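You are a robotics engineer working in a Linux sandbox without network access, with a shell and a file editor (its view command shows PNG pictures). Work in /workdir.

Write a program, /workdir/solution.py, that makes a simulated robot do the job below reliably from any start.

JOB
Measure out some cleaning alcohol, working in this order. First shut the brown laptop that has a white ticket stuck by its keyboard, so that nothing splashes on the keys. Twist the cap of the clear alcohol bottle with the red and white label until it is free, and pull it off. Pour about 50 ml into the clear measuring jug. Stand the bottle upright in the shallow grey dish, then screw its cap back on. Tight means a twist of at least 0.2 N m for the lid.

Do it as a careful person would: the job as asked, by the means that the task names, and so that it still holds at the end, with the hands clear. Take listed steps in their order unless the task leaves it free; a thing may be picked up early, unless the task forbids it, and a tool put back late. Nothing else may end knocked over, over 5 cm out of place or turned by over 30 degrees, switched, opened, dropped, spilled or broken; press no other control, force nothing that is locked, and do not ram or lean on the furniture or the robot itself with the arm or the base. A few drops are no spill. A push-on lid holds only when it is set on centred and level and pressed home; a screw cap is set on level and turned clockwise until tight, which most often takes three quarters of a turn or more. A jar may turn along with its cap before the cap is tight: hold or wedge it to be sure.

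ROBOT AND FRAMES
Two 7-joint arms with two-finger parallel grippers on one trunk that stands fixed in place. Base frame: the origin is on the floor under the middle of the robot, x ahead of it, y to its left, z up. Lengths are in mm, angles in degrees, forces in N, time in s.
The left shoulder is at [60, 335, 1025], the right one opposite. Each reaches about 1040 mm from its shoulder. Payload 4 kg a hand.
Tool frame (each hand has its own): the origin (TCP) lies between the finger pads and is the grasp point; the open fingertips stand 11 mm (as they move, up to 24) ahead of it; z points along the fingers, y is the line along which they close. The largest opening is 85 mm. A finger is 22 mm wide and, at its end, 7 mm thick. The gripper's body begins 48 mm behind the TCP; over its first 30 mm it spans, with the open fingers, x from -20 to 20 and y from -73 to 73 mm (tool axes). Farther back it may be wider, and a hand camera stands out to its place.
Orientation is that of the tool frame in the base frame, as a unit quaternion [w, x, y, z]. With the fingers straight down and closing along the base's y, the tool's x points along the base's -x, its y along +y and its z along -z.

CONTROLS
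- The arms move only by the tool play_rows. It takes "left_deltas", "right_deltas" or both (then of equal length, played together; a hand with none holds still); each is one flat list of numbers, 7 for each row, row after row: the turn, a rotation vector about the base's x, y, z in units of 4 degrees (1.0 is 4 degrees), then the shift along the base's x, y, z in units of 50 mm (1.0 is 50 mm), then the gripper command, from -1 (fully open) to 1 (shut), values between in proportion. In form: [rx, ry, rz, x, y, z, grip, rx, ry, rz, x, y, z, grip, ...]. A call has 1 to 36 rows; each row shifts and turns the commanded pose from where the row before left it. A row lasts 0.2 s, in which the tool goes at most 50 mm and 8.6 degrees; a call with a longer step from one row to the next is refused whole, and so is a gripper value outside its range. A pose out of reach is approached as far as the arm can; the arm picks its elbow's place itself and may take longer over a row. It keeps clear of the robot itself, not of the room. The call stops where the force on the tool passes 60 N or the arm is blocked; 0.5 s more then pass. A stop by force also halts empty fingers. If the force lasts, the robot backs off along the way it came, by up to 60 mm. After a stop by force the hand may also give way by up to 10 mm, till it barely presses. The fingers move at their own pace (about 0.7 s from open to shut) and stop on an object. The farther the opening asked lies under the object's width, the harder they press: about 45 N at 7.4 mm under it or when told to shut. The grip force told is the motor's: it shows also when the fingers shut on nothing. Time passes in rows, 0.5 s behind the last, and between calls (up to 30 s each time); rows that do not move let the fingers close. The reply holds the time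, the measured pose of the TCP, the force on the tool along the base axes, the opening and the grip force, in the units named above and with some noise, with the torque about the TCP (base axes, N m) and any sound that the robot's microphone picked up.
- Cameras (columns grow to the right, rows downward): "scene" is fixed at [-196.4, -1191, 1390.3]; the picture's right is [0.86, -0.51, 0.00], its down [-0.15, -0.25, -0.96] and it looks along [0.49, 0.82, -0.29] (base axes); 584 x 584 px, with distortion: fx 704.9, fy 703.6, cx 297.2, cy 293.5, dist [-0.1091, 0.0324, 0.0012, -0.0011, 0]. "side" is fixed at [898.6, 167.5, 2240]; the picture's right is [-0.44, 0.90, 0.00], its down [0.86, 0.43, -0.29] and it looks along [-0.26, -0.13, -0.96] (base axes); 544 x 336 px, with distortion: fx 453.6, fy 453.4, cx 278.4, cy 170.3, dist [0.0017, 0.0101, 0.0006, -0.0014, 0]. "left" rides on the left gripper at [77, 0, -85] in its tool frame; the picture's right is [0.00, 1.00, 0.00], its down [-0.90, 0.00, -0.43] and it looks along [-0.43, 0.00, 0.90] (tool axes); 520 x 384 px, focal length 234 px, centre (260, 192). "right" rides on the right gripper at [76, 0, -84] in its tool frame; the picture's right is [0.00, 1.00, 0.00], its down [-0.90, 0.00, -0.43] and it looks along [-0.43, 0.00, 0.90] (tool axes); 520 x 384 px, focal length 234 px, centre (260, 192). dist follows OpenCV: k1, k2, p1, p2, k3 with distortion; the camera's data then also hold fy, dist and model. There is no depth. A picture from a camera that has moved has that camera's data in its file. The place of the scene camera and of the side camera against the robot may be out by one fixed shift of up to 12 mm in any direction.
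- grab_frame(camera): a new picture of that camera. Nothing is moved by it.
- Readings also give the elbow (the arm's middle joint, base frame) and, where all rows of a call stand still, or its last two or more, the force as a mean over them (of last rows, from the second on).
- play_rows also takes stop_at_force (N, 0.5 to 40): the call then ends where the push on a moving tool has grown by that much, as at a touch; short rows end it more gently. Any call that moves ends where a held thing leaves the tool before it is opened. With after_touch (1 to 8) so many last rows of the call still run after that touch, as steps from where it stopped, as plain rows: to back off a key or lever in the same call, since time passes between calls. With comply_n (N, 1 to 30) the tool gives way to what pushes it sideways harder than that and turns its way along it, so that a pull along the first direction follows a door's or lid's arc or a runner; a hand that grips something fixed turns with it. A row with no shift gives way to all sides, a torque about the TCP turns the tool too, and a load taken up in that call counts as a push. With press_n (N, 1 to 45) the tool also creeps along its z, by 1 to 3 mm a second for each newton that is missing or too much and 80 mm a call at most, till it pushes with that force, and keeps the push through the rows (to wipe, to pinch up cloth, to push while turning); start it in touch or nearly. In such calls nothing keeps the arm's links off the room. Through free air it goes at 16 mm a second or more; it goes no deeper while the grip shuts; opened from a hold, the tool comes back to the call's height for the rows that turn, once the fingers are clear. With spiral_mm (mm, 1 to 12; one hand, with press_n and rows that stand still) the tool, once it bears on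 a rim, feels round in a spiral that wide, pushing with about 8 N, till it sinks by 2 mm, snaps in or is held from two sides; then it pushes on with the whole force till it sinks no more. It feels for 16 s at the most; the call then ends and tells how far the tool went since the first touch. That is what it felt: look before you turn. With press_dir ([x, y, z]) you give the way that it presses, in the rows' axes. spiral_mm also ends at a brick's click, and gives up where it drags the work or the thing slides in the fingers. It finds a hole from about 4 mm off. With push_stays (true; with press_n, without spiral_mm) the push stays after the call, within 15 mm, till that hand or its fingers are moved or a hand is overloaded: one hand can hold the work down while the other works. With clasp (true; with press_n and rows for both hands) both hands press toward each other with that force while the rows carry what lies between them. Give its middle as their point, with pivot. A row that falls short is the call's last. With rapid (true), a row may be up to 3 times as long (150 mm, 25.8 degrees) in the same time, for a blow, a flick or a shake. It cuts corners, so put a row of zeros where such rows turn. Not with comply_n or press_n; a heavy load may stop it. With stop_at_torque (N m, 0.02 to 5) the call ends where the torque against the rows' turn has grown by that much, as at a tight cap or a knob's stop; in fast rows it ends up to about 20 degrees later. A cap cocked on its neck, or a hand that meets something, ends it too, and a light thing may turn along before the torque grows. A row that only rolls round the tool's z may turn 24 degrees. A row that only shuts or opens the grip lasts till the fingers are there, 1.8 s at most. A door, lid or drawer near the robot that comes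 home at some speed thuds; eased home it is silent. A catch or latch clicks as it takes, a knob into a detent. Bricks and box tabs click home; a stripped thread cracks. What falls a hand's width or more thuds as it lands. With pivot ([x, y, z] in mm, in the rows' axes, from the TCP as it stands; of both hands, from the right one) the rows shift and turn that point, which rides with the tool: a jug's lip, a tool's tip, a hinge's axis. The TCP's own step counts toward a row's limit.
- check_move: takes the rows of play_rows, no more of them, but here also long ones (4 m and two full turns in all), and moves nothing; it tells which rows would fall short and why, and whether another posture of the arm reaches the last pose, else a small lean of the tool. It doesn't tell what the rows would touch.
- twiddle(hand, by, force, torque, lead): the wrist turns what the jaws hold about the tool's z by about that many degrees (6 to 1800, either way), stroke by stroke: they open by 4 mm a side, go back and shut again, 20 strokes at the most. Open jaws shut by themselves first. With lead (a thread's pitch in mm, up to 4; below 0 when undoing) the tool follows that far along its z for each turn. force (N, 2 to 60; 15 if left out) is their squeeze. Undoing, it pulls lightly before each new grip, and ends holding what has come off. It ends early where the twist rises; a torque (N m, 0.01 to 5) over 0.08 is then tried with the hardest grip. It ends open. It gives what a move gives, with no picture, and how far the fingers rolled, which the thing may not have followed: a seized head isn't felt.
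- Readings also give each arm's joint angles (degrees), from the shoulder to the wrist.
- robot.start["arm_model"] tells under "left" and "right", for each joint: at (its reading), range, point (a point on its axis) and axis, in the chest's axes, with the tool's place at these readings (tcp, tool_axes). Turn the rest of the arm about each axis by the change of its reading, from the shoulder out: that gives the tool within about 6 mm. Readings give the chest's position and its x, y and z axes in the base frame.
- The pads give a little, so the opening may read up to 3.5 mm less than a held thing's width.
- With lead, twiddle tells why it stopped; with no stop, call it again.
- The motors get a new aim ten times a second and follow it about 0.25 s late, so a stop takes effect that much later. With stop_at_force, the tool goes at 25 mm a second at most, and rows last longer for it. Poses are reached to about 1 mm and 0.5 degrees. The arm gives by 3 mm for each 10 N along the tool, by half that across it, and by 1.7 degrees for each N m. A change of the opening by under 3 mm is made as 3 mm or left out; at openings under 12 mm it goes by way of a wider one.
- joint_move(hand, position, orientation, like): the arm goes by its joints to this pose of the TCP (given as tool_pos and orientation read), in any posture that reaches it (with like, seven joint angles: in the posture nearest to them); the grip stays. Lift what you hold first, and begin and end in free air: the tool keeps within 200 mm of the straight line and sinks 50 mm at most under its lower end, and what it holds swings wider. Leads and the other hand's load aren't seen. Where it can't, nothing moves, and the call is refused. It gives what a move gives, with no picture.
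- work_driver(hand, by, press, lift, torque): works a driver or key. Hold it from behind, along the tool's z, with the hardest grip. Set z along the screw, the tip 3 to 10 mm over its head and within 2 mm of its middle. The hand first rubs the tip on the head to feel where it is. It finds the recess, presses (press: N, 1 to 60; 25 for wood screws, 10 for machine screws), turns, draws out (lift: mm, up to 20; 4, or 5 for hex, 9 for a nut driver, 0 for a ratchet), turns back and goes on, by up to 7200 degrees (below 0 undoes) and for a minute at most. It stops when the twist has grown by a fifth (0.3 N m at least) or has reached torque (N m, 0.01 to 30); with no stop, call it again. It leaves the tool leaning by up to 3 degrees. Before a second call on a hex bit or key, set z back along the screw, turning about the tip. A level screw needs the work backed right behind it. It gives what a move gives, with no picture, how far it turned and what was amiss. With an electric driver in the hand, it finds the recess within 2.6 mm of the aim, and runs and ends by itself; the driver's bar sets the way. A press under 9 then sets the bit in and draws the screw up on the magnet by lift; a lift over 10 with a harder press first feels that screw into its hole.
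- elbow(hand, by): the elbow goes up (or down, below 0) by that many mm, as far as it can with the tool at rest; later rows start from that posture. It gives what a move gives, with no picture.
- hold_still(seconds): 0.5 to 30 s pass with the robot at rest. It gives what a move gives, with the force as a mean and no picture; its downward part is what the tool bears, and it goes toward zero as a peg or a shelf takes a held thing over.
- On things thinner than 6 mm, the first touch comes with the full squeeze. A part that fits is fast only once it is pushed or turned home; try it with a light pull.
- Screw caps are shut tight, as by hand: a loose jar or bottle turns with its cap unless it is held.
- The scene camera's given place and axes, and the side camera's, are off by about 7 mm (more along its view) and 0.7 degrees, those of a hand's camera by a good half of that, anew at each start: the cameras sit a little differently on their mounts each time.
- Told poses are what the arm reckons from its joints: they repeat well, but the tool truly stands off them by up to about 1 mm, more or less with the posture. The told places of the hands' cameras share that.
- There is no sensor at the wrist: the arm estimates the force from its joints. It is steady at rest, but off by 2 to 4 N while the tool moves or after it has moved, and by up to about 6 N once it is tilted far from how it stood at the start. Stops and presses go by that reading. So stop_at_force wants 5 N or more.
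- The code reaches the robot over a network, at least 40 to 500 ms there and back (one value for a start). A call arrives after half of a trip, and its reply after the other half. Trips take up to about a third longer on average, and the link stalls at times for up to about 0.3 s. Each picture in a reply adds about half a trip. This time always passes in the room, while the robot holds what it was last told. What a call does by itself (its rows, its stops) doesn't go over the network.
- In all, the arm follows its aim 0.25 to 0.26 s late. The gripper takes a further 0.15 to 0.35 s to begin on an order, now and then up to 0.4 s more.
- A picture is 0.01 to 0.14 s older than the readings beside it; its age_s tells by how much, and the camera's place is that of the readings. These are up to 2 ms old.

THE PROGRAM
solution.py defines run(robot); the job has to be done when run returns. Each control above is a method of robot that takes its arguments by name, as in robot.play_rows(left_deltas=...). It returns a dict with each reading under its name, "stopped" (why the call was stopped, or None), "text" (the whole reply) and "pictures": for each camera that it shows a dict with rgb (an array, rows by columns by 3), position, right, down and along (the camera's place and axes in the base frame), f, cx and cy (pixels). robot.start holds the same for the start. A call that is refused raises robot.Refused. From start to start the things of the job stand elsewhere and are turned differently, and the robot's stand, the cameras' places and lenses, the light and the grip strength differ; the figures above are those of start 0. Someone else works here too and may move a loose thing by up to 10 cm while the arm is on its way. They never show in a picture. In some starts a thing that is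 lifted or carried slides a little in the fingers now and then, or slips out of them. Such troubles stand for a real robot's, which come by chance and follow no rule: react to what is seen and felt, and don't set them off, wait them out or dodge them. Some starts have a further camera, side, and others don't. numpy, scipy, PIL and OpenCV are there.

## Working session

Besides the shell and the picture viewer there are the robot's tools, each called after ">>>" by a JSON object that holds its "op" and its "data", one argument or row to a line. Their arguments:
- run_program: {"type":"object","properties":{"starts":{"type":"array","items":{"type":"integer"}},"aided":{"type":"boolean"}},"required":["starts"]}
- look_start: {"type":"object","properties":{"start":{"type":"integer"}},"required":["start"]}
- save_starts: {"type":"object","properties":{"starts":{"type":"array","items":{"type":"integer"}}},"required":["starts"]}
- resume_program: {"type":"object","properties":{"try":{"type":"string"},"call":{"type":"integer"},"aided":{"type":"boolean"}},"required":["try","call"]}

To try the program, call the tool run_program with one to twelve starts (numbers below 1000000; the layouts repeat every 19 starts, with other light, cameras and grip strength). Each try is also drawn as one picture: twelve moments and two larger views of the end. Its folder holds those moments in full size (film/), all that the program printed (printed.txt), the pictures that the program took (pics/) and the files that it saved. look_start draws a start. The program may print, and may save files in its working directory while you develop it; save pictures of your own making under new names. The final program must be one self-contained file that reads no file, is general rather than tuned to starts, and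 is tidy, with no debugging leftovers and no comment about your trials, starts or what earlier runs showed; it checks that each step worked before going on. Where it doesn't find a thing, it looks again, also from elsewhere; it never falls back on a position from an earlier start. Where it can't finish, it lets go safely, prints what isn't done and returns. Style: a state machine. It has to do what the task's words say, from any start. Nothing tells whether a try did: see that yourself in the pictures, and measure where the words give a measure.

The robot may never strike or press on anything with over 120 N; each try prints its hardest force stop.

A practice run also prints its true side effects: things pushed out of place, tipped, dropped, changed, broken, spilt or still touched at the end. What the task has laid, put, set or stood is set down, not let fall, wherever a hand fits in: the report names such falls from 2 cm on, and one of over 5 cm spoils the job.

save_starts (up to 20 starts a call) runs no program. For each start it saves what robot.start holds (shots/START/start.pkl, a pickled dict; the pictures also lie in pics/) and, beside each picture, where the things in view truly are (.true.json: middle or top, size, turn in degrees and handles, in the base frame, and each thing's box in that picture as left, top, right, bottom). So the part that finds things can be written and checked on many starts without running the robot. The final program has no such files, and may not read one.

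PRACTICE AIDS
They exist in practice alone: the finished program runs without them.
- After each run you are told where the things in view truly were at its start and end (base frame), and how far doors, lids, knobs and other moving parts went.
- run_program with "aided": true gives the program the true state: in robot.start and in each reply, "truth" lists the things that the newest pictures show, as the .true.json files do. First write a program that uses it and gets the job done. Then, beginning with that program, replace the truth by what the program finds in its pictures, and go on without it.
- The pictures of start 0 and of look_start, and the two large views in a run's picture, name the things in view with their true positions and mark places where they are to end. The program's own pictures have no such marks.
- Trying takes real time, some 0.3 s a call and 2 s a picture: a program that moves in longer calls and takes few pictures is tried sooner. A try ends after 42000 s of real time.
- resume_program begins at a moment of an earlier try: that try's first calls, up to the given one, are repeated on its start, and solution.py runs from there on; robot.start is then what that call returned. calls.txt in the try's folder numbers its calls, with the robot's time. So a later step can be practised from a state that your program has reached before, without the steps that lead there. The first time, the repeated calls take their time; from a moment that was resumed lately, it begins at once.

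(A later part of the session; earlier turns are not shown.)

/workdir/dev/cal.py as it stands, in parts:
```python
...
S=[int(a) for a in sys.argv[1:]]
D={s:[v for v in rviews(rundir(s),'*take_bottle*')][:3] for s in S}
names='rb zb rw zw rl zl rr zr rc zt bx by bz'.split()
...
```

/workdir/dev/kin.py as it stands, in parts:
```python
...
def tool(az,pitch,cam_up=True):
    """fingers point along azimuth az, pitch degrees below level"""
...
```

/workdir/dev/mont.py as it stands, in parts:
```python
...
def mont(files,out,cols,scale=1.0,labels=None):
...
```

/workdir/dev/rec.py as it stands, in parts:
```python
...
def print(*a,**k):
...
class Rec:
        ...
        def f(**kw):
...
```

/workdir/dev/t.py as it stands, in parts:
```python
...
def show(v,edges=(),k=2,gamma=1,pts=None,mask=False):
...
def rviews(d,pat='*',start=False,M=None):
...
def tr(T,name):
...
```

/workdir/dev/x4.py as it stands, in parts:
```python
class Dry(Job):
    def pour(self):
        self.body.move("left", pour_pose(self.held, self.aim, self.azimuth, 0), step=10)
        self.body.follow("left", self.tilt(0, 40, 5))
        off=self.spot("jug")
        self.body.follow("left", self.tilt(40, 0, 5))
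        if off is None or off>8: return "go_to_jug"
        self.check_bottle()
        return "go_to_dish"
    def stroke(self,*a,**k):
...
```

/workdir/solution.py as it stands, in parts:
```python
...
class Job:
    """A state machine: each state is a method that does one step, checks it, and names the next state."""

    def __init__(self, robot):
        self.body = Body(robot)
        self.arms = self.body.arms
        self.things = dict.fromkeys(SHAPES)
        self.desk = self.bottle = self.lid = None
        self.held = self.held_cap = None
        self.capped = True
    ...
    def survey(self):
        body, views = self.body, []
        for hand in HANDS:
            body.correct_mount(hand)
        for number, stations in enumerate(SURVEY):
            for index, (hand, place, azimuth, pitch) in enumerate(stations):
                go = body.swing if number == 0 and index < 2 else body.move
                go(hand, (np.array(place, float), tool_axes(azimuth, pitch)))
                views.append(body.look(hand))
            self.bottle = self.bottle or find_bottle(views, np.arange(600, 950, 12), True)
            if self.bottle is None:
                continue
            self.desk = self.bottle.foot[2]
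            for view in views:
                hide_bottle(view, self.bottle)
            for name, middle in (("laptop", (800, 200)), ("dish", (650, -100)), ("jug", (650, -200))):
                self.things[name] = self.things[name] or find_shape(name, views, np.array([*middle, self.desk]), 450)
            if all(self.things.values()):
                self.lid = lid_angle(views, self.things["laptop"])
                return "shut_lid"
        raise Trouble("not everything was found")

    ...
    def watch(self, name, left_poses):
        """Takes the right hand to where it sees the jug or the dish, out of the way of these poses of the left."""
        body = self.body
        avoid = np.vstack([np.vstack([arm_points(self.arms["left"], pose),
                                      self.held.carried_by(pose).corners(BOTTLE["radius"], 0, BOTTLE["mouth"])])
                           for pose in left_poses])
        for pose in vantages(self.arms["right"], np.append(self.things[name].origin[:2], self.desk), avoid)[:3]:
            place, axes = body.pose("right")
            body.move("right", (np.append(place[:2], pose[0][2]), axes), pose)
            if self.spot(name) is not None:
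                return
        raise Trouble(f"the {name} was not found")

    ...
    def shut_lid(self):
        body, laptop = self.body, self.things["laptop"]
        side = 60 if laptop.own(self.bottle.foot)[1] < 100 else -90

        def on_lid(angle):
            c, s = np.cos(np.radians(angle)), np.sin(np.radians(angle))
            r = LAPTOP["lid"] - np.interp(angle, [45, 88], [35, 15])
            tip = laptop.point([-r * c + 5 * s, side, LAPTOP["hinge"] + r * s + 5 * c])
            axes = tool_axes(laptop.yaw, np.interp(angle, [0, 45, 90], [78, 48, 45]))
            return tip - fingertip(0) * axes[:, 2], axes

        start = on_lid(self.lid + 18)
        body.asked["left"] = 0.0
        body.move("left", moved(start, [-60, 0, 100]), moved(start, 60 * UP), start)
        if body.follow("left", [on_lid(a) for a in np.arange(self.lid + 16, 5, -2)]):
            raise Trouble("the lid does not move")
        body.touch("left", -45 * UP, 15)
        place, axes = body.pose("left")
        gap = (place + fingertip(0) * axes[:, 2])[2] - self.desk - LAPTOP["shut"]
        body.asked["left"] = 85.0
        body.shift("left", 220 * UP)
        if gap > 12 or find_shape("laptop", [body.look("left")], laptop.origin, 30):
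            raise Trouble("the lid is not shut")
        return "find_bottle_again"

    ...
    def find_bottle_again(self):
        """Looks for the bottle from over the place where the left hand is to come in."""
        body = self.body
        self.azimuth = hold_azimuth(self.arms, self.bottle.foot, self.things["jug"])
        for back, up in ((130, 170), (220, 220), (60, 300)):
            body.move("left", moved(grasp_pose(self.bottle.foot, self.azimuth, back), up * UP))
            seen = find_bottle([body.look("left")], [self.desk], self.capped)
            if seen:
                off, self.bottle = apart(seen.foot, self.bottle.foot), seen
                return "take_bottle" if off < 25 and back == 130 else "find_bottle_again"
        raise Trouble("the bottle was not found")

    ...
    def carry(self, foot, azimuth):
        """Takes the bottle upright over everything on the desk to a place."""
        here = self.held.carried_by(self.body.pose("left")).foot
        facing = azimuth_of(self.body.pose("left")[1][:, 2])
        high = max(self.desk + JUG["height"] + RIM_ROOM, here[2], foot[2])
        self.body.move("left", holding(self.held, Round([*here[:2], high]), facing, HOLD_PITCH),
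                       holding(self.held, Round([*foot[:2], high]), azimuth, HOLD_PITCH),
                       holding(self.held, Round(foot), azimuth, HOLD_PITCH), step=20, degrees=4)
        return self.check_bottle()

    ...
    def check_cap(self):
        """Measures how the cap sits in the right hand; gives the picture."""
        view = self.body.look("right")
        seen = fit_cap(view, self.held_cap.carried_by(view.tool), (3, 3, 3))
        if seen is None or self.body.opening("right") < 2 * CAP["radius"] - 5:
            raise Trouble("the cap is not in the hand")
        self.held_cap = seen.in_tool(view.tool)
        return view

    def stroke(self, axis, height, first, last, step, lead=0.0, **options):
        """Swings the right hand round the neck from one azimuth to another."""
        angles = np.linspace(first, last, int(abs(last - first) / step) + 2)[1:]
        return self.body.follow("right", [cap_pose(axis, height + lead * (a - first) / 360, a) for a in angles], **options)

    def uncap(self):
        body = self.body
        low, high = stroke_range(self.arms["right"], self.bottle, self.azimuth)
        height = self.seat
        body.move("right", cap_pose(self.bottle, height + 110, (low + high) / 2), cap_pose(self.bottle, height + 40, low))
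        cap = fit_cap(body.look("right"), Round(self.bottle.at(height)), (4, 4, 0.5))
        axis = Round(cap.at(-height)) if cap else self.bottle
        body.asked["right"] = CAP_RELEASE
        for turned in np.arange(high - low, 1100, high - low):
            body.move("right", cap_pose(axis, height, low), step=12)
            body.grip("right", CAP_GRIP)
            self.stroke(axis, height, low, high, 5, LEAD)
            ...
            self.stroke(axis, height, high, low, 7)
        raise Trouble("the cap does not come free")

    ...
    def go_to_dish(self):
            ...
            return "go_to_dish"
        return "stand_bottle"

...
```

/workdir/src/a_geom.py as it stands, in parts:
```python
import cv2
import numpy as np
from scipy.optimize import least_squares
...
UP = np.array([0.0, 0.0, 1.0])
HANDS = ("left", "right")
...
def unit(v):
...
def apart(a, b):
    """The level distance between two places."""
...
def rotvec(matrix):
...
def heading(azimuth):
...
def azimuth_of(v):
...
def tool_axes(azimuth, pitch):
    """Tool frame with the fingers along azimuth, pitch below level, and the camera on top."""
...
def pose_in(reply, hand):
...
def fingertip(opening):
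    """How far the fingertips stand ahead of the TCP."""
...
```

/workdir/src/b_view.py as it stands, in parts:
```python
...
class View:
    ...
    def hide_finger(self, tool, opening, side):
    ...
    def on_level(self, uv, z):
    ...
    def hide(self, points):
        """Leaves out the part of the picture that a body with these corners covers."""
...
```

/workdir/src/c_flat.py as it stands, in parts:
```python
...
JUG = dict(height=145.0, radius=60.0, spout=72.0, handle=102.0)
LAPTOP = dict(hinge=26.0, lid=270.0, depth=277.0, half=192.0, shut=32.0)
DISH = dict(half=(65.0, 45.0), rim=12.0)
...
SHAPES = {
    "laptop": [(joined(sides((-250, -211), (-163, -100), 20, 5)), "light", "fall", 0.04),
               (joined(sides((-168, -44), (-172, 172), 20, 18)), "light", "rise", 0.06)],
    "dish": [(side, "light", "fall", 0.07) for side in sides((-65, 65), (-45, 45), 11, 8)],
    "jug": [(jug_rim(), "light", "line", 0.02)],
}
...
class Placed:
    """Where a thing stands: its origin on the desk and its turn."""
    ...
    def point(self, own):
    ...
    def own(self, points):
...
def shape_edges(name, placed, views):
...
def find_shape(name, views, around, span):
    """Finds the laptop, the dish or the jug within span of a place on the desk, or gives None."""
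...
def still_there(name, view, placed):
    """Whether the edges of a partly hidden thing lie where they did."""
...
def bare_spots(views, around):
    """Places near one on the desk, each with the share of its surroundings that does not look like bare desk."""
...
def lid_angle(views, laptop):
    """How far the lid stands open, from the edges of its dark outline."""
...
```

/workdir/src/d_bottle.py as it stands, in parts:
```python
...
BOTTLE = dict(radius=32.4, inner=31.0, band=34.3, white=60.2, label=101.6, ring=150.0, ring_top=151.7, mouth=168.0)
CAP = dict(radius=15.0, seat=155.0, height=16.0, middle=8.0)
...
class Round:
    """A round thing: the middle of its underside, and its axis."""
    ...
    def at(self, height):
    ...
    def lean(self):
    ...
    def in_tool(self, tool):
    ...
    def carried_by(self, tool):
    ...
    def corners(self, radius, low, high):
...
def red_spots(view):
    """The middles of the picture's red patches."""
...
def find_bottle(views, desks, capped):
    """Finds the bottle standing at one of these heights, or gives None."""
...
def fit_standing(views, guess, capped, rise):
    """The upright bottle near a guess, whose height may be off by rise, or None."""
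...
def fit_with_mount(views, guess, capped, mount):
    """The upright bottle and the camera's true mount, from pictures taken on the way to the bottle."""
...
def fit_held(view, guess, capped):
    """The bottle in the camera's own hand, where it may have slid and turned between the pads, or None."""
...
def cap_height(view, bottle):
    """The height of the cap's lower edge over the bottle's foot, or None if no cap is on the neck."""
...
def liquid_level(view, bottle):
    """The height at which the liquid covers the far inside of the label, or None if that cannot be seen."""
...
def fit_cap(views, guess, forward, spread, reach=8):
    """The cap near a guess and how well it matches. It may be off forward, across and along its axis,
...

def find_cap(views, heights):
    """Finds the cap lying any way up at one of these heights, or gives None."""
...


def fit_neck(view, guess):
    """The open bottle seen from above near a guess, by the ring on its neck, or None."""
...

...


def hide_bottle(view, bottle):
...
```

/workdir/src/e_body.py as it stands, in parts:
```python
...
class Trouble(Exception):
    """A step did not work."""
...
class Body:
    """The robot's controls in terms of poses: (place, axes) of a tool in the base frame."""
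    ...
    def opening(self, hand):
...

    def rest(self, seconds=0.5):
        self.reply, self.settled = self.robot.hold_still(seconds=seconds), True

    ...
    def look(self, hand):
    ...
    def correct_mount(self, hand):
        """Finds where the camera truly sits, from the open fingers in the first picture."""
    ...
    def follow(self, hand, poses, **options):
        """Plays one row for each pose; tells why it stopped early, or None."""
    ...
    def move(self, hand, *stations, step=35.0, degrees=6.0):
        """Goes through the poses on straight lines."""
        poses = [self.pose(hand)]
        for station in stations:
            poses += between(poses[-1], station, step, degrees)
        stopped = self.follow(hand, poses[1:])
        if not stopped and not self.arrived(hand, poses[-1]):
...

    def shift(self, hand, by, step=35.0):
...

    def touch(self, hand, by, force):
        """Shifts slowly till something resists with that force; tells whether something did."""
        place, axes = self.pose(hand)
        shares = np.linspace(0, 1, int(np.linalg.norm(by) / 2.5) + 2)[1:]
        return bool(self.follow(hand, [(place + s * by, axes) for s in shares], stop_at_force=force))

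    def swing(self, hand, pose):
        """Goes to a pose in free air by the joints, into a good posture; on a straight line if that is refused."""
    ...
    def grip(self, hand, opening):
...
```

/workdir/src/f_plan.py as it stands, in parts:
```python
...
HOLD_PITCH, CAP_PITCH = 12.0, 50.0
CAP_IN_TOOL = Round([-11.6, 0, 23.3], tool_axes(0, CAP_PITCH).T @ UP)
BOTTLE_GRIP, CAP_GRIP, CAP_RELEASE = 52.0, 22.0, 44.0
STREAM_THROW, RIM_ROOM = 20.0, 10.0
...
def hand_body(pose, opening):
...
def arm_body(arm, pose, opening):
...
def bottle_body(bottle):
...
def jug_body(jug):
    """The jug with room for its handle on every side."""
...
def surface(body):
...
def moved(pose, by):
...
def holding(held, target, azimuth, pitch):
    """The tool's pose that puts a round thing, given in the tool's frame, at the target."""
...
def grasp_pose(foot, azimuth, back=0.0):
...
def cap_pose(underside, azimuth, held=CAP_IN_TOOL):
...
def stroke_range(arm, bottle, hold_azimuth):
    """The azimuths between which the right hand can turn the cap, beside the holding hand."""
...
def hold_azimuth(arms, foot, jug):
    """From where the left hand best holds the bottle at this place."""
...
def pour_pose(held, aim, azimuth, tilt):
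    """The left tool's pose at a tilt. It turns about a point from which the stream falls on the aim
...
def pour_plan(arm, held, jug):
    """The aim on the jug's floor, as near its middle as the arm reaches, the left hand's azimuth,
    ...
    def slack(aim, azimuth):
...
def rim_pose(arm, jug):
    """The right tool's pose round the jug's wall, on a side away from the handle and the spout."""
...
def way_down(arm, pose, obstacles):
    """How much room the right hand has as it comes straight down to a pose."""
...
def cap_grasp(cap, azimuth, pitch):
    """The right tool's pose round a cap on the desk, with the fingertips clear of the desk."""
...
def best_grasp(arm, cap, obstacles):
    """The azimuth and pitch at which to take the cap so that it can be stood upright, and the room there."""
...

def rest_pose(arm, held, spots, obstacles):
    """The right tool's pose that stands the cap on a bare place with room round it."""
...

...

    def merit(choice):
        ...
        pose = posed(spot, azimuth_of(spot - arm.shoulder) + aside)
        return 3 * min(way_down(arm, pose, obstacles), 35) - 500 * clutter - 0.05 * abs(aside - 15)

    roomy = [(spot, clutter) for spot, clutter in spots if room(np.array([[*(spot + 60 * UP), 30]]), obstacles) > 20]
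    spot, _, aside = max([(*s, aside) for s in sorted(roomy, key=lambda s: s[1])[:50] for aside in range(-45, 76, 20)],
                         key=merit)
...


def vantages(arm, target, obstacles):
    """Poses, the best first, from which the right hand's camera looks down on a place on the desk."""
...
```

View /workdir/view/m.png

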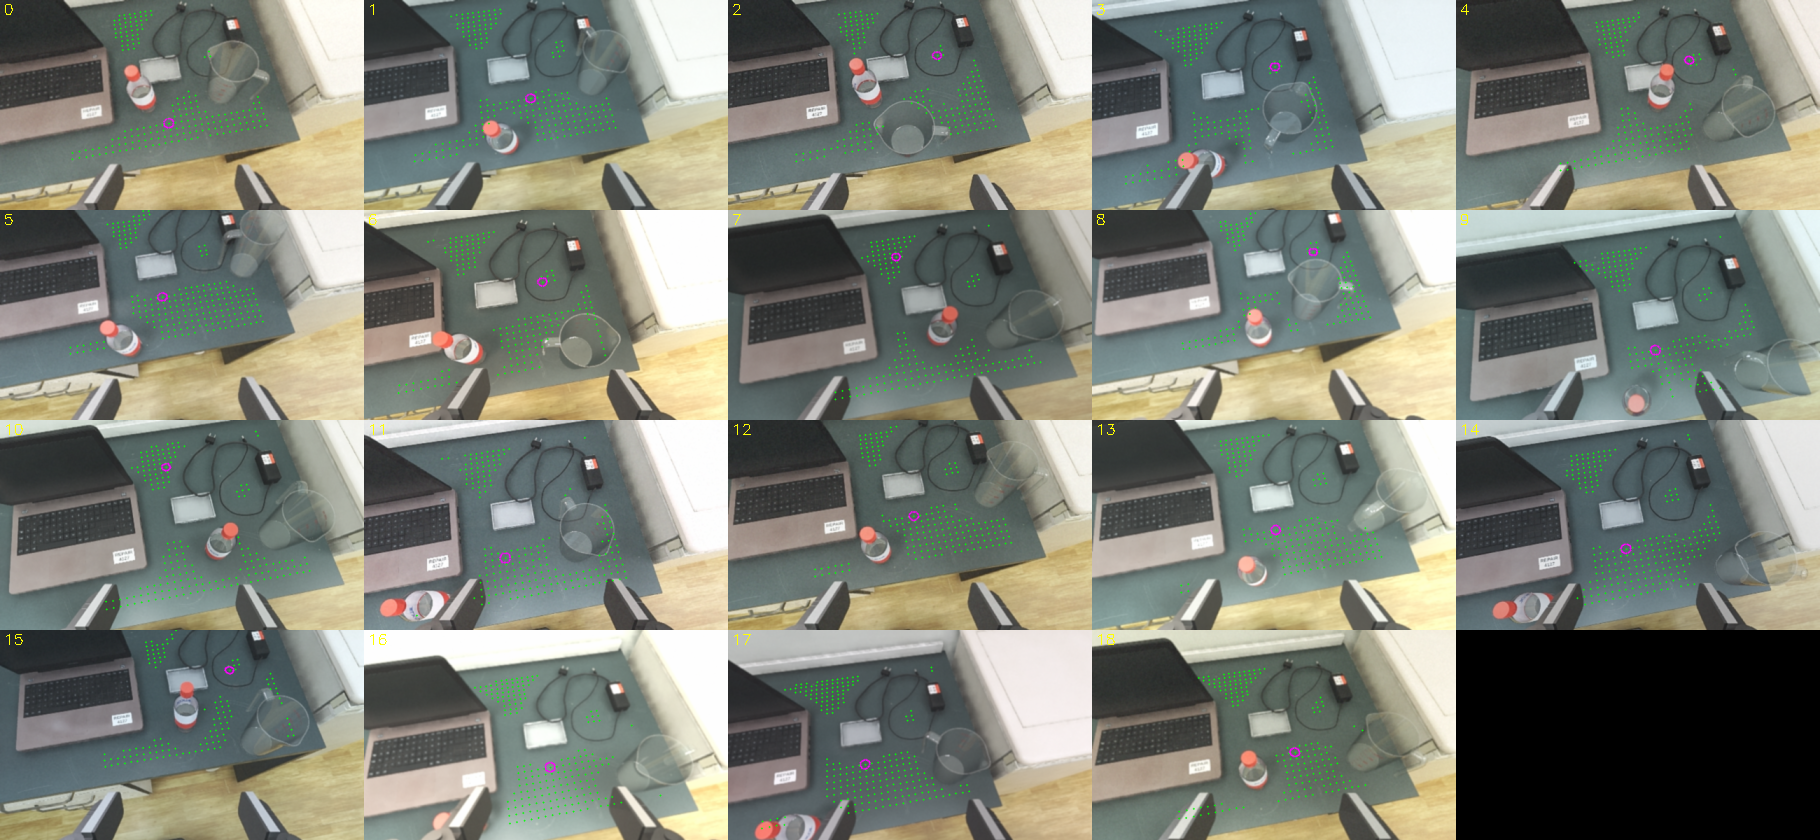

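```bash
cd /workdir; python3 - <<'E'
def sub(f,a,b):
    s=open(f).read(); assert s.count(a)==1,(f,a,s.count(a)); open(f,'w').write(s.replace(a,b))
sub('src/f_plan.py','''        return 3 * min(way_down(arm, pose, obstacles), 35) - 500 * clutter - 0.05 * abs(aside - 15)
''','''        detour = sum(apart(spot, place) for place in between_places) + apart(spot, arm.shoulder)
        return 3 * min(way_down(arm, pose, obstacles), 32) - 500 * clutter - 0.05 * abs(aside - 15) - 0.04 * detour
''')
sub('src/f_plan.py','def rest_pose(arm, held, spots, obstacles):','def rest_pose(arm, held, spots, between_places, obstacles):')
sub('src/f_plan.py','[:50] for aside','[:200] for aside')
E
cat > src/g_job.py <<'E'


# ---------------------------------------------------------------- the job

SURVEY = [[("left", (370, 260, 1150), 0, 36), ("right", (380, -400, 1130), 15, 42), ("right", (430, -130, 1130), -10, 44)],
          [("left", (440, 380, 1180), -25, 45), ("right", (450, -330, 1160), -15, 55)],
          [("left", (380, 150, 1200), 5, 60), ("right", (330, -520, 1200), 35, 45), ("right", (350, -200, 1200), 20, 60)]]
TRAVEL_HEIGHT, WAIT_BACK = 245.0, 130.0
LEAD, TIGHT_TORQUE = 3.5, 0.6
WANTED_ML, ML_PER_MM = 50.0, np.pi * BOTTLE["inner"] ** 2 / 1000
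# The tilt at which the bottle runs out down to a level.
LEVELS, TILTS = (20, 45, 58, 72, 100), (96.5, 90, 87, 84, 78)
MOST_VISITS = 10


class Job:
    """A state machine: each state is a method that does one step, checks it, and names the next state."""

    def __init__(self, robot):
        self.body = Body(robot)
        self.left, self.right = (self.body.arms[hand] for hand in HANDS)
        self.things = dict.fromkeys(SHAPES)
        self.desk = self.lid = self.spots = None
        self.bottle = self.cap = None  # where they last stood or lay
        self.held = self.held_cap = None  # how they sit in the hands
        self.azimuth = self.aim = self.seat = None
        self.full = self.level = self.tilted = None
        self.tilt_error = 0.0
        self.capped, self.lifted = True, False
        self.lid_shut = self.poured = self.tight = False

    def in_dish(self):
        if self.lifted or not (self.bottle and self.things["dish"]):
            return False
        off = np.abs(self.things["dish"].own(self.bottle.foot)[:2])
        return bool(np.all(off < np.array(DISH["half"]) - BOTTLE["radius"] + 2))

    def next_step(self):
        """The state that takes the job on from where it stands."""
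        placed = self.poured and self.in_dish()
        if not self.lid_shut:
            return "survey"
        if self.held_cap:
            upright = self.held_cap.axis @ CAP_IN_TOOL.axis > 0.97
            return "set_cap" if placed and upright else "put_cap_down"
        if placed and not self.capped:
            return "fetch_cap" if self.cap else "search_cap"
        if placed and self.tight:
            return "let_go"
        if not self.held:
            return "go_to_bottle"
        if placed:
            return "tighten"
        return "go_to_dish" if self.poured else "uncap" if self.capped else "go_to_jug"

    # -- finding things

    def survey(self):
        body, views = self.body, []
        if self.desk is None:
            for hand in HANDS:
                body.correct_mount(hand)
        found = dict.fromkeys(SHAPES)
        for number, stations in enumerate(SURVEY):
            for index, (hand, place, azimuth, pitch) in enumerate(stations):
                body.asked[hand] = 85.0
                go = body.swing if number == 0 and index < 2 else body.move
                go(hand, (np.array(place, float), tool_axes(azimuth, pitch)))
                views.append(body.look(hand))
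            self.bottle = self.bottle or find_bottle(views, np.arange(600, 950, 12), True)
            if self.bottle is None:
                continue
            self.desk = self.bottle.foot[2]
            for view in views:
                hide_bottle(view, self.bottle)
            for name, middle in (("laptop", (800, 200)), ("dish", (650, -100)), ("jug", (650, -200))):
                found[name] = found[name] or find_shape(name, views, np.array([*middle, self.desk]), 450)
                self.things[name] = found[name] or self.things[name]
            if all(self.things.values()):
                self.lid = lid_angle(views, self.things["laptop"])
                self.spots = bare_spots(views, self.things["dish"].origin)
                return "shut_lid"
        raise Trouble("not everything was found")

    def on_desk(self, place):
        return np.append(place[:2], self.desk)

    def bottle_now(self):
        return self.held.carried_by(self.body.pose("left")) if self.held else self.bottle

    def obstacles(self):
        """What the right hand has to keep clear of."""
        return np.vstack([jug_body(self.things["jug"]), bottle_body(self.bottle_now()),
                          arm_body(self.left, self.body.pose("left"), self.body.opening("left"))])

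    def look_past_left(self):
        """A picture of the right camera without the left hand and the bottle."""
        view = self.body.look("right")
        hide_bottle(view, self.bottle_now())
        for sphere in hand_body(self.body.pose("left"), self.body.opening("left")):
            view.hide(surface(sphere[None]))
        return view

    def rise(self):
        """Lifts the right hand to the height at which it clears everything on the desk."""
        short = self.desk + TRAVEL_HEIGHT - self.body.pose("right")[0][2]
        if short > 5:
            self.body.shift("right", short * UP, step=25)

    def travel(self, pose):
        """Takes the right hand to a pose, over everything on the desk."""
        body = self.body
        place, axes = body.pose("right")
        far = np.linalg.norm(rotvec(pose[1] @ axes.T)) > 120
        high = max(self.desk + TRAVEL_HEIGHT + 110 * far, pose[0][2])
        up, over = (np.append(place[:2], max(high, place[2])), axes), (np.append(pose[0][:2], high), pose[1])
        if far:
            body.move("right", up)
            body.swing("right", over)
            body.move("right", pose)
        else:
            body.move("right", up, over, pose, step=25 if self.held_cap else 35)

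    def watch(self, name, left_poses):
        """Finds the jug or the dish with the right camera, from out of the way of these poses of the left hand."""
        avoid = np.vstack([self.obstacles()] + [arm_body(self.left, pose, 60) for pose in left_poses]
                          + [bottle_body(self.held.carried_by(pose)) for pose in left_poses])
        before = self.on_desk(self.things[name].origin)
        self.body.asked["right"] = 85.0
        for pose, span in zip(vantages(self.right, before, avoid), (130, 130, 250, 400)):
            self.travel(pose)
            found = find_shape(name, [self.look_past_left()], before, span)
            if found:
                self.things[name] = found
                return apart(found.origin, before)
        raise Trouble(f"the {name} was not found")

    # -- the laptop

    def shut_lid(self):
        body, laptop = self.body, self.things["laptop"]
        side = 60 if laptop.own(self.bottle.foot)[1] < 100 else -90

        def on_lid(angle):
            c, s = np.cos(np.radians(angle)), np.sin(np.radians(angle))
            r = LAPTOP["lid"] - np.interp(angle, [45, 88], [35, 15])
            tip = laptop.point([-r * c + 5 * s, side, LAPTOP["hinge"] + r * s + 5 * c])
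            axes = tool_axes(laptop.yaw, np.interp(angle, [0, 45, 90], [78, 48, 45]))
            return tip - fingertip(0) * axes[:, 2], axes

        start = on_lid(self.lid + 18)
        body.asked["left"] = 0.0
        body.move("left", moved(start, [-60, 0, 100]), moved(start, 60 * UP), start)
        stuck = body.follow("left", [on_lid(a) for a in np.arange(self.lid + 16, 5, -2)])
        if not stuck:
            body.touch("left", -45 * UP, 15)
        place, axes = body.pose("left")
        gap = (place + fingertip(0) * axes[:, 2])[2] - self.desk - LAPTOP["shut"]
        body.asked["left"] = 85.0
        body.shift("left", max(220 - gap, 60) * UP)
        if gap > 12 or find_shape("laptop", [body.look("left")], laptop.origin, 30):
            raise Trouble("the lid is not shut")
        self.lid_shut = True
        return self.next_step()

    # -- the bottle

    def go_to_bottle(self):
        """Looks for the bottle from over the place where the left hand is to come in."""
        body = self.body
        self.azimuth = hold_azimuth(body.arms, self.bottle.foot, self.things["jug"])
        place, axes = body.pose("left")
        body.move("left", (np.append(place[:2], max(place[2], self.desk + TRAVEL_HEIGHT)), axes))
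        for back, up in ((WAIT_BACK, 170), (220, 220), (60, 300)):
            body.move("left", moved(grasp_pose(self.bottle.foot, self.azimuth, back), up * UP))
            seen = find_bottle([body.look("left")], [self.bottle.foot[2]], self.capped)
            if seen:
                off, self.bottle = apart(seen.foot, self.bottle.foot), seen
                return "take_bottle" if off < 25 and back == WAIT_BACK else "go_to_bottle"
        raise Trouble("the bottle was not found standing")

    def take_bottle(self):
        body, views = self.body, []
        for back, step in ((WAIT_BACK, 35), (60, 20), (0, 15)):
            body.move("left", grasp_pose(self.bottle.foot, self.azimuth, back), step=step)
            views.append(body.look("left"))
            seen = fit_standing(views[-1:], self.bottle, self.capped, 2 if back == WAIT_BACK else 0.5)
            if seen is None or apart(seen.foot, self.bottle.foot) > 8:
                body.shift("left", (back - WAIT_BACK) * heading(self.azimuth))
                return "go_to_bottle"
            self.bottle = seen
        seen, body.mounts["left"] = fit_with_mount(views, self.bottle, self.capped, body.mounts["left"])
        self.bottle = seen or self.bottle
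        view, bottle = self.grip_bottle()
        if self.full is None:
            self.desk = self.bottle.foot[2]
            self.seat = cap_height(view, bottle) or CAP["seat"]
            self.full = liquid_level(view, bottle)
        if not self.poured:
            self.level = liquid_level(view, bottle)
            if self.level is None:
                self.release_bottle()
                raise Trouble("the liquid's level cannot be seen")
        return self.next_step()

    def grip_bottle(self):
        body = self.body
        body.move("left", grasp_pose(self.bottle.foot, self.azimuth), step=8)
        body.grip("left", BOTTLE_GRIP)
        self.held = self.bottle.in_tool(body.pose("left"))
        return self.check_bottle()

    def release_bottle(self):
        self.body.grip("left", 85.0)
        self.held, self.lifted = None, False
        self.body.shift("left", -WAIT_BACK * heading(self.azimuth), step=20)

    def check_bottle(self):
        """Measures how the bottle sits in the left hand; gives the picture and the bottle."""
        view = self.body.look("left")
        seen = self.body.holds("left") and fit_held(view, self.bottle_now(), self.capped)
        if not seen:
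            raise Trouble("the bottle is not seen in the hand")
        self.held = seen.in_tool(view.tool)
        return view, seen

    def carry(self, foot, azimuth):
        """Takes the bottle upright over everything on the desk to a place."""
        here, facing = self.bottle_now().foot, azimuth_of(self.body.pose("left")[1][:, 2])
        high = max(self.desk + JUG["height"] + RIM_ROOM, here[2], foot[2])
        self.lifted, self.azimuth = True, azimuth
        self.body.move("left", holding(self.held, Round([*here[:2], high]), facing, HOLD_PITCH),
                       holding(self.held, Round([*foot[:2], high]), azimuth, HOLD_PITCH),
                       holding(self.held, Round(foot), azimuth, HOLD_PITCH), step=20, degrees=4)
        self.check_bottle()

    # -- pouring

    def go_to_jug(self):
        aim, azimuth, _ = pour_plan(self.left, self.held, self.things["jug"])
        poses = [pour_pose(self.held, aim, azimuth, tilt) for tilt in (0, 45, 90)]
        if self.watch("jug", poses + between(moved(self.body.pose("left"), JUG["height"] * UP), poses[0], 150, 90)) > 25:
            return "go_to_jug"
        self.aim, azimuth, short = pour_plan(self.left, self.held, self.things["jug"])
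        if short:
            return "bring_jug_nearer"
        self.carry(self.held.carried_by(pour_pose(self.held, self.aim, azimuth, 0)).foot, azimuth)
        return "pour"

    def bring_jug_nearer(self):
        """Slides the jug by its rim to where the left arm can pour into it."""
        body, jug = self.body, self.things["jug"]
        way = (pour_plan(self.left, self.held, jug)[2] + 5) * heading(azimuth_of(self.left.shoulder - jug.origin))
        pose = rim_pose(self.right, Placed(*self.on_desk(jug.origin), jug.yaw))
        body.asked["right"] = 40.0
        self.travel(moved(pose, 45 * UP))
        if not still_there("jug", self.look_past_left(), jug) or body.touch("right", -45 * UP, 8):
            self.rise()
            return "go_to_jug"
        body.grip("right", 0.0)
        body.shift("right", way, step=6)
        body.grip("right", 40.0)
        self.things["jug"] = Placed(*(jug.origin + way), jug.yaw)
        self.rise()
        return "go_to_jug"

    def tilt(self, first, last, step):
        return [pour_pose(self.held, self.aim, self.azimuth, tilt)
                for tilt in np.linspace(first, last, int(np.ceil(abs(last - first) / step)) + 1)[1:]]

    def pour(self):
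        """Tilts the bottle till only what is to stay in it lies under its mouth."""
        body = self.body
        wanted = self.full - (WANTED_ML - 2) / ML_PER_MM
        self.tilted = np.interp(wanted, LEVELS, TILTS) + self.tilt_error
        brink = np.interp(self.level, LEVELS, TILTS) + self.tilt_error - 4
        body.move("left", pour_pose(self.held, self.aim, self.azimuth, 0), step=10)
        stopped = body.follow("left", self.tilt(0, 50, 5))
        if not stopped and not still_there("jug", self.look_past_left(), self.things["jug"]):
            body.follow("left", self.tilt(50, 0, 5))
            return "go_to_jug"
        rising = self.tilt(50, brink, 5) + self.tilt(brink, self.tilted, 1.5)
        falling = self.tilt(self.tilted, self.tilted - 8, 3) + self.tilt(self.tilted - 8, 0, 6)
        if stopped or body.follow("left", rising + rising[-1:] * 22 + falling):
            self.tilted = None
            body.move("left", pour_pose(self.held, self.aim, self.azimuth, 0))
        return "measure"

    def poured_ml(self):
        return (self.full - self.level) * ML_PER_MM

    def measure(self):
        self.body.rest(1.5)
        self.level = liquid_level(*self.check_bottle())
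        self.poured = self.level is None or self.poured_ml() > WANTED_ML - 6
        if self.poured:
            return self.next_step()
        if self.tilted:
            self.tilt_error = self.tilted - np.interp(self.level, LEVELS, TILTS)
        return "pour"

    # -- the dish

    def go_to_dish(self):
        dish = self.on_desk(self.things["dish"].origin)
        azimuth = hold_azimuth(self.body.arms, dish, self.things["jug"])
        self.carry(dish - WAIT_BACK * heading(azimuth) + 55 * UP, azimuth)
        return "go_to_dish" if self.watch("dish", [grasp_pose(dish, azimuth)]) > 25 else "stand_bottle"

    def stand_bottle(self):
        body, dish = self.body, self.things["dish"]
        body.move("left", holding(self.held, Round(dish.origin + 55 * UP), self.azimuth, HOLD_PITCH), step=20)
        self.check_bottle()
        body.move("left", holding(self.held, Round(dish.origin + 22 * UP), self.azimuth, HOLD_PITCH), step=10)
        if not still_there("dish", self.look_past_left(), dish) or not body.touch("left", -28 * UP, 6):
            return "go_to_dish"
        bottle = self.check_bottle()[1]
        if bottle.foot[2] > self.desk + DISH["rim"] - 3:
            return "go_to_dish"
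        self.bottle = Round(bottle.foot)
        self.release_bottle()
        self.check_standing()
        return self.next_step()

    def check_standing(self):
        """Measures where the bottle stands before the open left hand; gives the picture."""
        view = self.body.look("left")
        seen = fit_standing([view], self.bottle, self.capped, 1)
        if seen is None:
            raise Trouble("the bottle is not seen standing where it was left")
        self.bottle = seen
        return view

    # -- the cap

    def seen_cap_height(self):
        height = cap_height(*self.check_bottle())
        if height is None:
            raise Trouble("no cap is seen on the bottle")
        return height

    def check_cap(self):
        """Measures how the cap sits in the right hand; gives the picture."""
        view = self.body.look("right")
        cap, match = fit_cap([view], self.held_cap.carried_by(view.tool), view.tool[1][:, 2], (3, 0.01, 1, 0.01))
        if not self.body.holds("right"):
            raise Trouble("the cap is not in the hand")
        if match > 0.5:
            self.held_cap = cap.in_tool(view.tool)
        return view

    def go_over_cap(self, height, azimuth):
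        """Takes the open right hand over the cap on the bottle; gives the bottle as that hand sees it."""
        self.body.asked["right"] = 60.0
        self.travel(cap_pose(self.bottle.at(height + 40), azimuth))
        cap, match = fit_cap([self.body.look("right")], Round(self.bottle.at(height)), heading(0), (4, 4, 0.5, 0.01), 14)
        self.body.asked["right"] = CAP_RELEASE
        return Round(cap.at(-height)) if match > 0.5 else self.bottle

    def stroke(self, bottle, height, first, last, step, lead=0.0, **options):
        """Swings the right hand round the neck from one azimuth to another."""
        angles = np.linspace(first, last, int(abs(last - first) / step) + 2)[1:]
        return self.body.follow("right", [cap_pose(bottle.at(height + lead * (a - first) / 360), a) for a in angles],
                                **options)

    def grip_cap(self, bottle, height, azimuth):
        self.body.move("right", cap_pose(bottle.at(height), azimuth), step=12)
        self.body.grip("right", CAP_GRIP)
        if not self.body.holds("right"):
            raise Trouble("the cap is not between the fingers")

    def uncap(self):
        body = self.body
        low, high = stroke_range(self.right, self.bottle, self.azimuth)
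        height = self.seen_cap_height()
        self.travel(cap_pose(self.bottle.at(height + 80), (low + high) / 2))
        bottle = self.go_over_cap(height, low)
        for turned in np.arange(high - low, 1000, high - low):
            self.grip_cap(bottle, height, low)
            self.stroke(bottle, height, low, high, 5, LEAD)
            height = self.seen_cap_height()
            if turned >= 350 or height > self.seat + 3.4:
                gripped = body.pose("right")
                if not body.touch("right", 8 * UP, 8):
                    self.held_cap, self.capped = Round(bottle.at(height)).in_tool(gripped), False
                    body.touch("right", 20 * UP, 10)
                    self.rise()
                    self.check_cap()
                    return self.next_step()
                body.move("right", gripped)
            body.grip("right", CAP_RELEASE)
            self.stroke(bottle, height, high, low, 7)
        raise Trouble("the cap does not come free")

    def put_cap_down(self):
        body, dish = self.body, self.on_desk(self.things["dish"].origin)
        later = grasp_pose(dish, hold_azimuth(body.arms, dish, self.things["jug"]), WAIT_BACK)
        obstacles = np.vstack([self.obstacles(), bottle_body(Round(dish)), arm_body(self.left, later, 85)])
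        spots = [(self.on_desk(spot), clutter) for spot, clutter in self.spots]
        pose = rest_pose(self.right, self.held_cap, spots, (self.bottle.foot, dish), obstacles)
        self.travel(moved(pose, 14 * UP))
        if not body.touch("right", -22 * UP, 6) or body.pose("right")[0][2] > pose[0][2] + 7:
            self.spots = [s for s in self.spots if apart(s[0], pose[0]) > 50]
            raise Trouble("there is no bare desk under the cap")
        cap = self.held_cap.carried_by(body.pose("right"))
        body.grip("right", 60.0)
        self.held_cap = None
        self.cap = settled(cap, self.desk)
        body.shift("right", 70 * UP, step=20)
        self.spot_cap()
        self.rise()
        return self.next_step()

    def spot_cap(self):
        """Measures where the cap lies under the right hand; tells whether it is about where it was thought to be."""
        cap, match = fit_lying_cap([self.body.look("right")], self.cap, 10)
        there = match > 0.7 and apart(cap.foot, self.cap.foot) < 15
        if there:
            self.cap = cap
        return there

    def search_cap(self):
        """Looks for the cap from above, round the place where it was last seen."""
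        self.body.asked["right"] = 85.0
        last = self.on_desk(self.cap.foot if self.cap else self.bottle.foot)
        for target in last + [[0, 0, 0], [-150, 0, 0], [0, -200, 0], [0, 200, 0], [120, 0, 0]]:
            for pose in vantages(self.right, target, self.obstacles())[:4:3]:
                if self.right.slack(pose) > 0:
                    self.travel(pose)
                    cap = find_cap([self.look_past_left()], [self.desk])
                    if cap:
                        self.cap = cap
                        return "fetch_cap"
        raise Trouble("the cap was not found")

    def fetch_cap(self):
        body = self.body
        (azimuth, pitch), free = best_grasp(self.right, self.cap, self.obstacles())
        if free < 2:
            raise Trouble("there is no room to take the cap")
        body.asked["right"] = 60.0
        self.travel(moved(cap_grasp(self.cap, azimuth, pitch), 70 * UP))
        if not self.spot_cap():
            return "search_cap"
        body.asked["right"] = CAP_RELEASE
        body.move("right", moved(cap_grasp(self.cap, azimuth, pitch), 25 * UP), step=15)
        body.touch("right", -25 * UP, 10)
        endways = abs(self.cap.axis @ body.pose("right")[1][:, 1]) > 0.7
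        body.grip("right", CAP["height"] - 8 if endways else CAP_GRIP)
        self.held_cap = self.cap.in_tool(body.pose("right"))
        self.rise()
        if not body.holds("right"):
            raise Trouble("the cap is not in the hand")
        return self.next_step()

    def cap_from_left(self, guess, offset):
        """The cap over the neck as the left camera sees it, in the right arm's reckoning, or None."""
        view, right = self.body.look("left"), self.body.pose("right")
        right = moved(right, -offset)
        view.hide_finger(right, self.body.opening("right"), np.sign((view.eye - right[0]) @ right[1][:, 1]))
        cap, match = fit_cap([view], Round(guess.foot - offset, guess.axis), right[1][:, 2], (3, 0.2, 3, 5), 16)
        return Round(cap.foot + offset, cap.axis) if match > 0.5 else None

    def set_cap(self):
        """Sets the cap on the neck, lined up from above by the right camera and from the side by the left."""
        body = self.body
        azimuth = stroke_range(self.right, self.bottle, self.azimuth)[1]
        body.grip("left", 85.0)
        self.held = None
        body.move("left", moved(grasp_pose(self.bottle.foot, self.azimuth, 22), 22 * UP), step=20)
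        self.check_standing()
        self.travel(cap_pose(self.bottle.at(BOTTLE["mouth"] + 15) - 50 * heading(azimuth), azimuth))
        view = self.check_cap()
        view.hide(self.held_cap.carried_by(view.tool).corners(CAP["radius"] + 2, 0, CAP["height"]))
        neck = fit_neck(view, self.bottle) or self.bottle
        offset = neck.foot - self.bottle.foot
        body.move("right", cap_pose(neck.at(BOTTLE["mouth"] + 15), azimuth, self.held_cap), step=15)
        for _ in range(4):
            body.move("right", cap_pose(neck.at(BOTTLE["mouth"] + 5), azimuth, self.held_cap), step=6)
            guess = self.held_cap.carried_by(body.pose("right"))
            cap = self.cap_from_left(guess, offset) or guess
            self.held_cap = cap.in_tool(body.pose("right"))
            if apart(cap.foot, neck.foot) < 0.6 and cap.lean() < 2:
                break
        body.touch("right", neck.at(self.seat + 2.5) - cap.foot, 6, step=1.2)
        guess = self.held_cap.carried_by(body.pose("right"))
        cap = self.cap_from_left(guess, offset) or guess
        if cap.foot[2] - neck.foot[2] > BOTTLE["mouth"] - 6:
            self.held_cap = cap.in_tool(body.pose("right"))
            raise Trouble("the cap does not go over the neck")
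        body.grip("right", CAP_RELEASE)
        self.held_cap, self.cap, self.capped = None, None, True
        body.shift("right", 40 * UP, step=15)
        self.grip_bottle()
        return self.next_step()

    def tighten(self):
        """Turns the cap down till it is on its seat and has twice resisted."""
        body = self.body
        low, high = stroke_range(self.right, self.bottle, self.azimuth)
        height, seated, jammed = self.seen_cap_height(), 0, 0
        bottle = self.go_over_cap(height, high)
        for _ in range(int(540 / (high - low)) + 3):
            self.grip_cap(bottle, height, high)
            stopped = self.stroke(bottle, height - 0.5, high, low, 4, LEAD, stop_at_torque=TIGHT_TORQUE)
            reached = azimuth_of(body.pose("right")[1][:, 2])
            body.grip("right", CAP_RELEASE)
            before, height = height, self.seen_cap_height()
            seated += height < self.seat + 0.5
            jammed += bool(stopped) and not seated and height > before - 0.3
            self.tight = seated >= (2 if stopped else 3)
            if self.tight or jammed == 2:
                break
            self.stroke(bottle, height, reached, high, 7)
        self.rise()
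        return self.next_step() if self.tight else "uncap"

    # -- ends

    def let_go(self):
        if self.held:
            self.release_bottle()
        self.check_standing()
        self.body.shift("left", 150 * UP)
        print("Done." if self.level is None else f"Done: about {self.poured_ml():.0f} ml were poured.")
        return "done"

    def recover(self):
        """Sees what the hands still hold and takes them clear."""
        body = self.body
        body.rest(1)
        if self.desk is None:
            return "survey"
        if self.held_cap and not body.holds("right"):
            self.cap, self.held_cap = settled(self.held_cap.carried_by(body.pose("right")), self.desk), None
        if not self.held_cap:
            body.grip("right", max(body.asked["right"], CAP_RELEASE))
        self.rise()
        if self.held and not body.holds("left"):
            self.bottle = Round(self.on_desk(self.bottle_now().foot)) if self.lifted else self.bottle
            self.release_bottle()
        elif not self.held and self.lid_shut:
            body.move("left", moved(grasp_pose(self.bottle.foot, self.azimuth, WAIT_BACK), 170 * UP))
            return "go_to_bottle"
        return self.next_step()

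    def give_up(self):
        """Sets down what the hands hold and tells what is left."""
        def free_right():
            if self.held_cap:
                self.put_cap_down()

        def free_left():
            if self.lifted:
                self.carry(self.bottle.at(20), hold_azimuth(self.body.arms, self.bottle.foot, self.things["jug"]))
                self.body.touch("left", -30 * UP, 6)
            if self.held:
                self.release_bottle()

        for step in (free_right, free_left):
            with contextlib.suppress(Trouble, self.body.robot.Refused):
                step()
        steps = {"shutting the laptop": self.lid_shut, "pouring 50 ml": self.poured,
                 "standing the bottle in the dish": self.in_dish(), "screwing the cap back on": self.tight}
        print("Not done:", ", ".join(step for step, done in steps.items() if not done) or "the last check")
        return "done"


def run(robot):
    job, state, visits = Job(robot), "survey", collections.Counter()
    while state != "done":
        visits[state] += 1
        if visits[state] > MOST_VISITS:
            state = "give_up"
        try:
            state = getattr(job, state)()
        except (Trouble, robot.Refused) as trouble:
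            print(f"{state}: {trouble}")
            state = "recover"
E
python3 - <<'E'
def sub(f,a,b):
    s=open(f).read(); assert s.count(a)==1,(f,a,s.count(a)); open(f,'w').write(s.replace(a,b))
def between(f,a,b,new):
    s=open(f).read(); i=s.index(a); j=s.index(b,i) if b else len(s); open(f,'w').write(s[:i]+new+s[j:])
sub('src/a_geom.py','import cv2\n','import collections\nimport contextlib\n\nimport cv2\n')
sub('src/e_body.py','''    def rest(self''','''    def holds(self, hand):
        """Whether something keeps the fingers wider than they were told to be."""
        return self.opening(hand) > self.asked[hand] + 3

    def rest(self''')
sub('src/e_body.py','def touch(self, hand, by, force):','def touch(self, hand, by, force, step=2.5):')
sub('src/e_body.py','np.linalg.norm(by) / 2.5','np.linalg.norm(by) / step')
sub('src/e_body.py','''        for station in stations:
            poses += between(poses[-1], station, step, degrees)
''','''        for station in stations:
            poses += between(poses[-1], station, step, degrees)
''')
between('src/d_bottle.py','def find_cap(','def fit_neck(','''def settled(cap, desk):
    """The cap as it comes to lie on the desk when it is let go."""
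    if abs(cap.axis[2]) > 0.7:
        axis, up = np.sign(cap.axis[2]) * UP, CAP["middle"]
    else:
        axis, up = unit(cap.axis * [1, 1, 0]), CAP["radius"]
    return Round(np.append(cap.at(CAP["middle"])[:2], desk + up) - CAP["middle"] * axis, axis)


def fit_lying_cap(views, guess, reach):
    if abs(guess.axis[2]) > 0.7:
        return fit_cap(views, guess, heading(0), (5, 5, 0.5, 0.01), reach)
    return fit_cap(views, guess, np.cross(guess.axis, UP), (5, 0.5, 5, 15), reach)


def find_cap(views, heights):
    """Finds the cap lying any way up at one of these heights, or gives None."""
    found = []
    for spot in red_spots(views[-1]):
        for z in heights:
            for axis in [UP] + [heading(a) for a in range(0, 180, 30)]:
                guess = settled(Round(views[-1].on_level(spot, z + 12) - CAP["middle"] * axis, axis), z)
                found.append(fit_lying_cap(views, guess, 5))
    cap, match = max(found, key=lambda f: f[1], default=(None, 0))
    return cap if match > 0.7 else None


''')
E
cat > /tmp/a.py <<'E'
exec(open('/workdir/dev/t.py').read())
ims=[];L=[]
for s in range(124,128):
  d=glob.glob(f'runs/013_start{s}')[0]
  for v in rviews(d,'*_right'):
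    T=v.truth; b=T['alcohol bottle']; 
    if 'stand' in v.name or 'pour' in v.name:
        name='dish' if 'stand' in v.name else 'jug'
        xy,yaw=tr(T,name); lp=pose_in(v.last,'left')
        held=Round([-79,0,17.5],tool_axes(0,12).T@UP).carried_by(lp)
        hide_bottle(v,held)
        for sp in hand_body(lp,60): v.hide(surface(sp[None]))
        print(s,v.name,[still_there(name,v,Placed(*(xy+o),760,yaw)) for o in ((0,0),(2,-2),(-2,2),(10,0),(0,10),(-15,0),(0,-15),(0,40),(40,0),(20,20))])
        ims.append(show(v,shape_edges(name,Placed(*xy,760,yaw),[v]),1,.8,mask=True)); L.append(v.name)
    if 'set_cap' in v.name or 'uncap' in v.name and v.last['right_grip_width']<35:
        c,m=fit_cap([v],CAP_IN_TOOL.carried_by(v.tool),v.tool[1][:,2],(3,.01,1,.01)); print(s,v.name,'held',c.at(8)-T['lid']['centre'],m)
    elif 'uncap' in v.name:
        c,m=fit_cap([v],Round(np.array(T['lid']['centre'])+[3,-2,-8]),heading(0),(4,4,.5,.01),14); print(s,v.name,'over',c.at(8)-T['lid']['centre'],m)
mont(ims,'view/m.png',4,.8,L)
E
python3 /tmp/a.py
```

```text
124 010_uncap_right over [-0.7  -0.32 -0.19] 1.0
124 015_uncap_right held [ 0.44 -0.31 -0.75] 0.8
124 018_pour_right [True, True, True, False, np.False_, np.False_, np.False_, np.False_, np.False_, np.False_]
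124 023_stand_bottle_right [True, True, True, np.False_, True, True, True, True, np.False_, np.False_]
124 026_stand_bottle_right [True, True, True, np.False_, True, True, True, np.False_, np.False_, np.False_]
124 027_set_cap_right held [-0.48 -0.52 -1.23] 0.8
125 010_uncap_right over [ 0.37  1.25 -0.18] 1.0
125 015_uncap_right held [-0.54  0.5  -2.11] 0.6666666666666666
125 018_pour_right [True, True, True, np.False_, False, np.False_, np.False_, np.False_, np.False_, np.False_]
125 023_stand_bottle_right [True, True, True, np.False_, True, True, True, True, np.False_, np.False_]
125 026_stand_bottle_right [True, True, True, np.False_, True, True, True, True, np.False_, np.False_]
125 027_set_cap_right held [-0.71  0.3  -2.47] 0.7333333333333333
126 010_uncap_right over [-0.23  0.53 -0.21] 1.0
126 015_uncap_right held [ 0.39  0.07 -0.72] 0.8
126 018_pour_right [True, True, True, np.False_, np.False_, np.False_, np.False_, np.False_, np.False_, np.False_]
126 023_stand_bottle_right [True, True, True, np.False_, True, np.False_, True, True, np.False_, np.False_]
126 026_stand_bottle_right [True, True, True, np.False_, True, True, True, True, np.False_, np.False_]
126 027_set_cap_right held [-0.66 -0.44 -3.16] 0.8
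127 010_uncap_right over [ 0.83 -0.25  0.17] 1.0
127 015_uncap_right held [ 0.45 -0.13 -0.16] 0.6666666666666666
127 018_pour_right [True, True, True, np.False_, False, np.False_, np.False_, np.False_, np.False_, np.False_]
127 023_stand_bottle_right [True, True, True, False, np.False_, True, np.False_, True, np.False_, np.False_]
127 026_stand_bottle_right [True, True, True, True, np.False_, True, np.False_, np.False_, np.False_, np.False_]
127 027_set_cap_right held [-0.37 -0.71 -1.86] 0.6666666666666666
```

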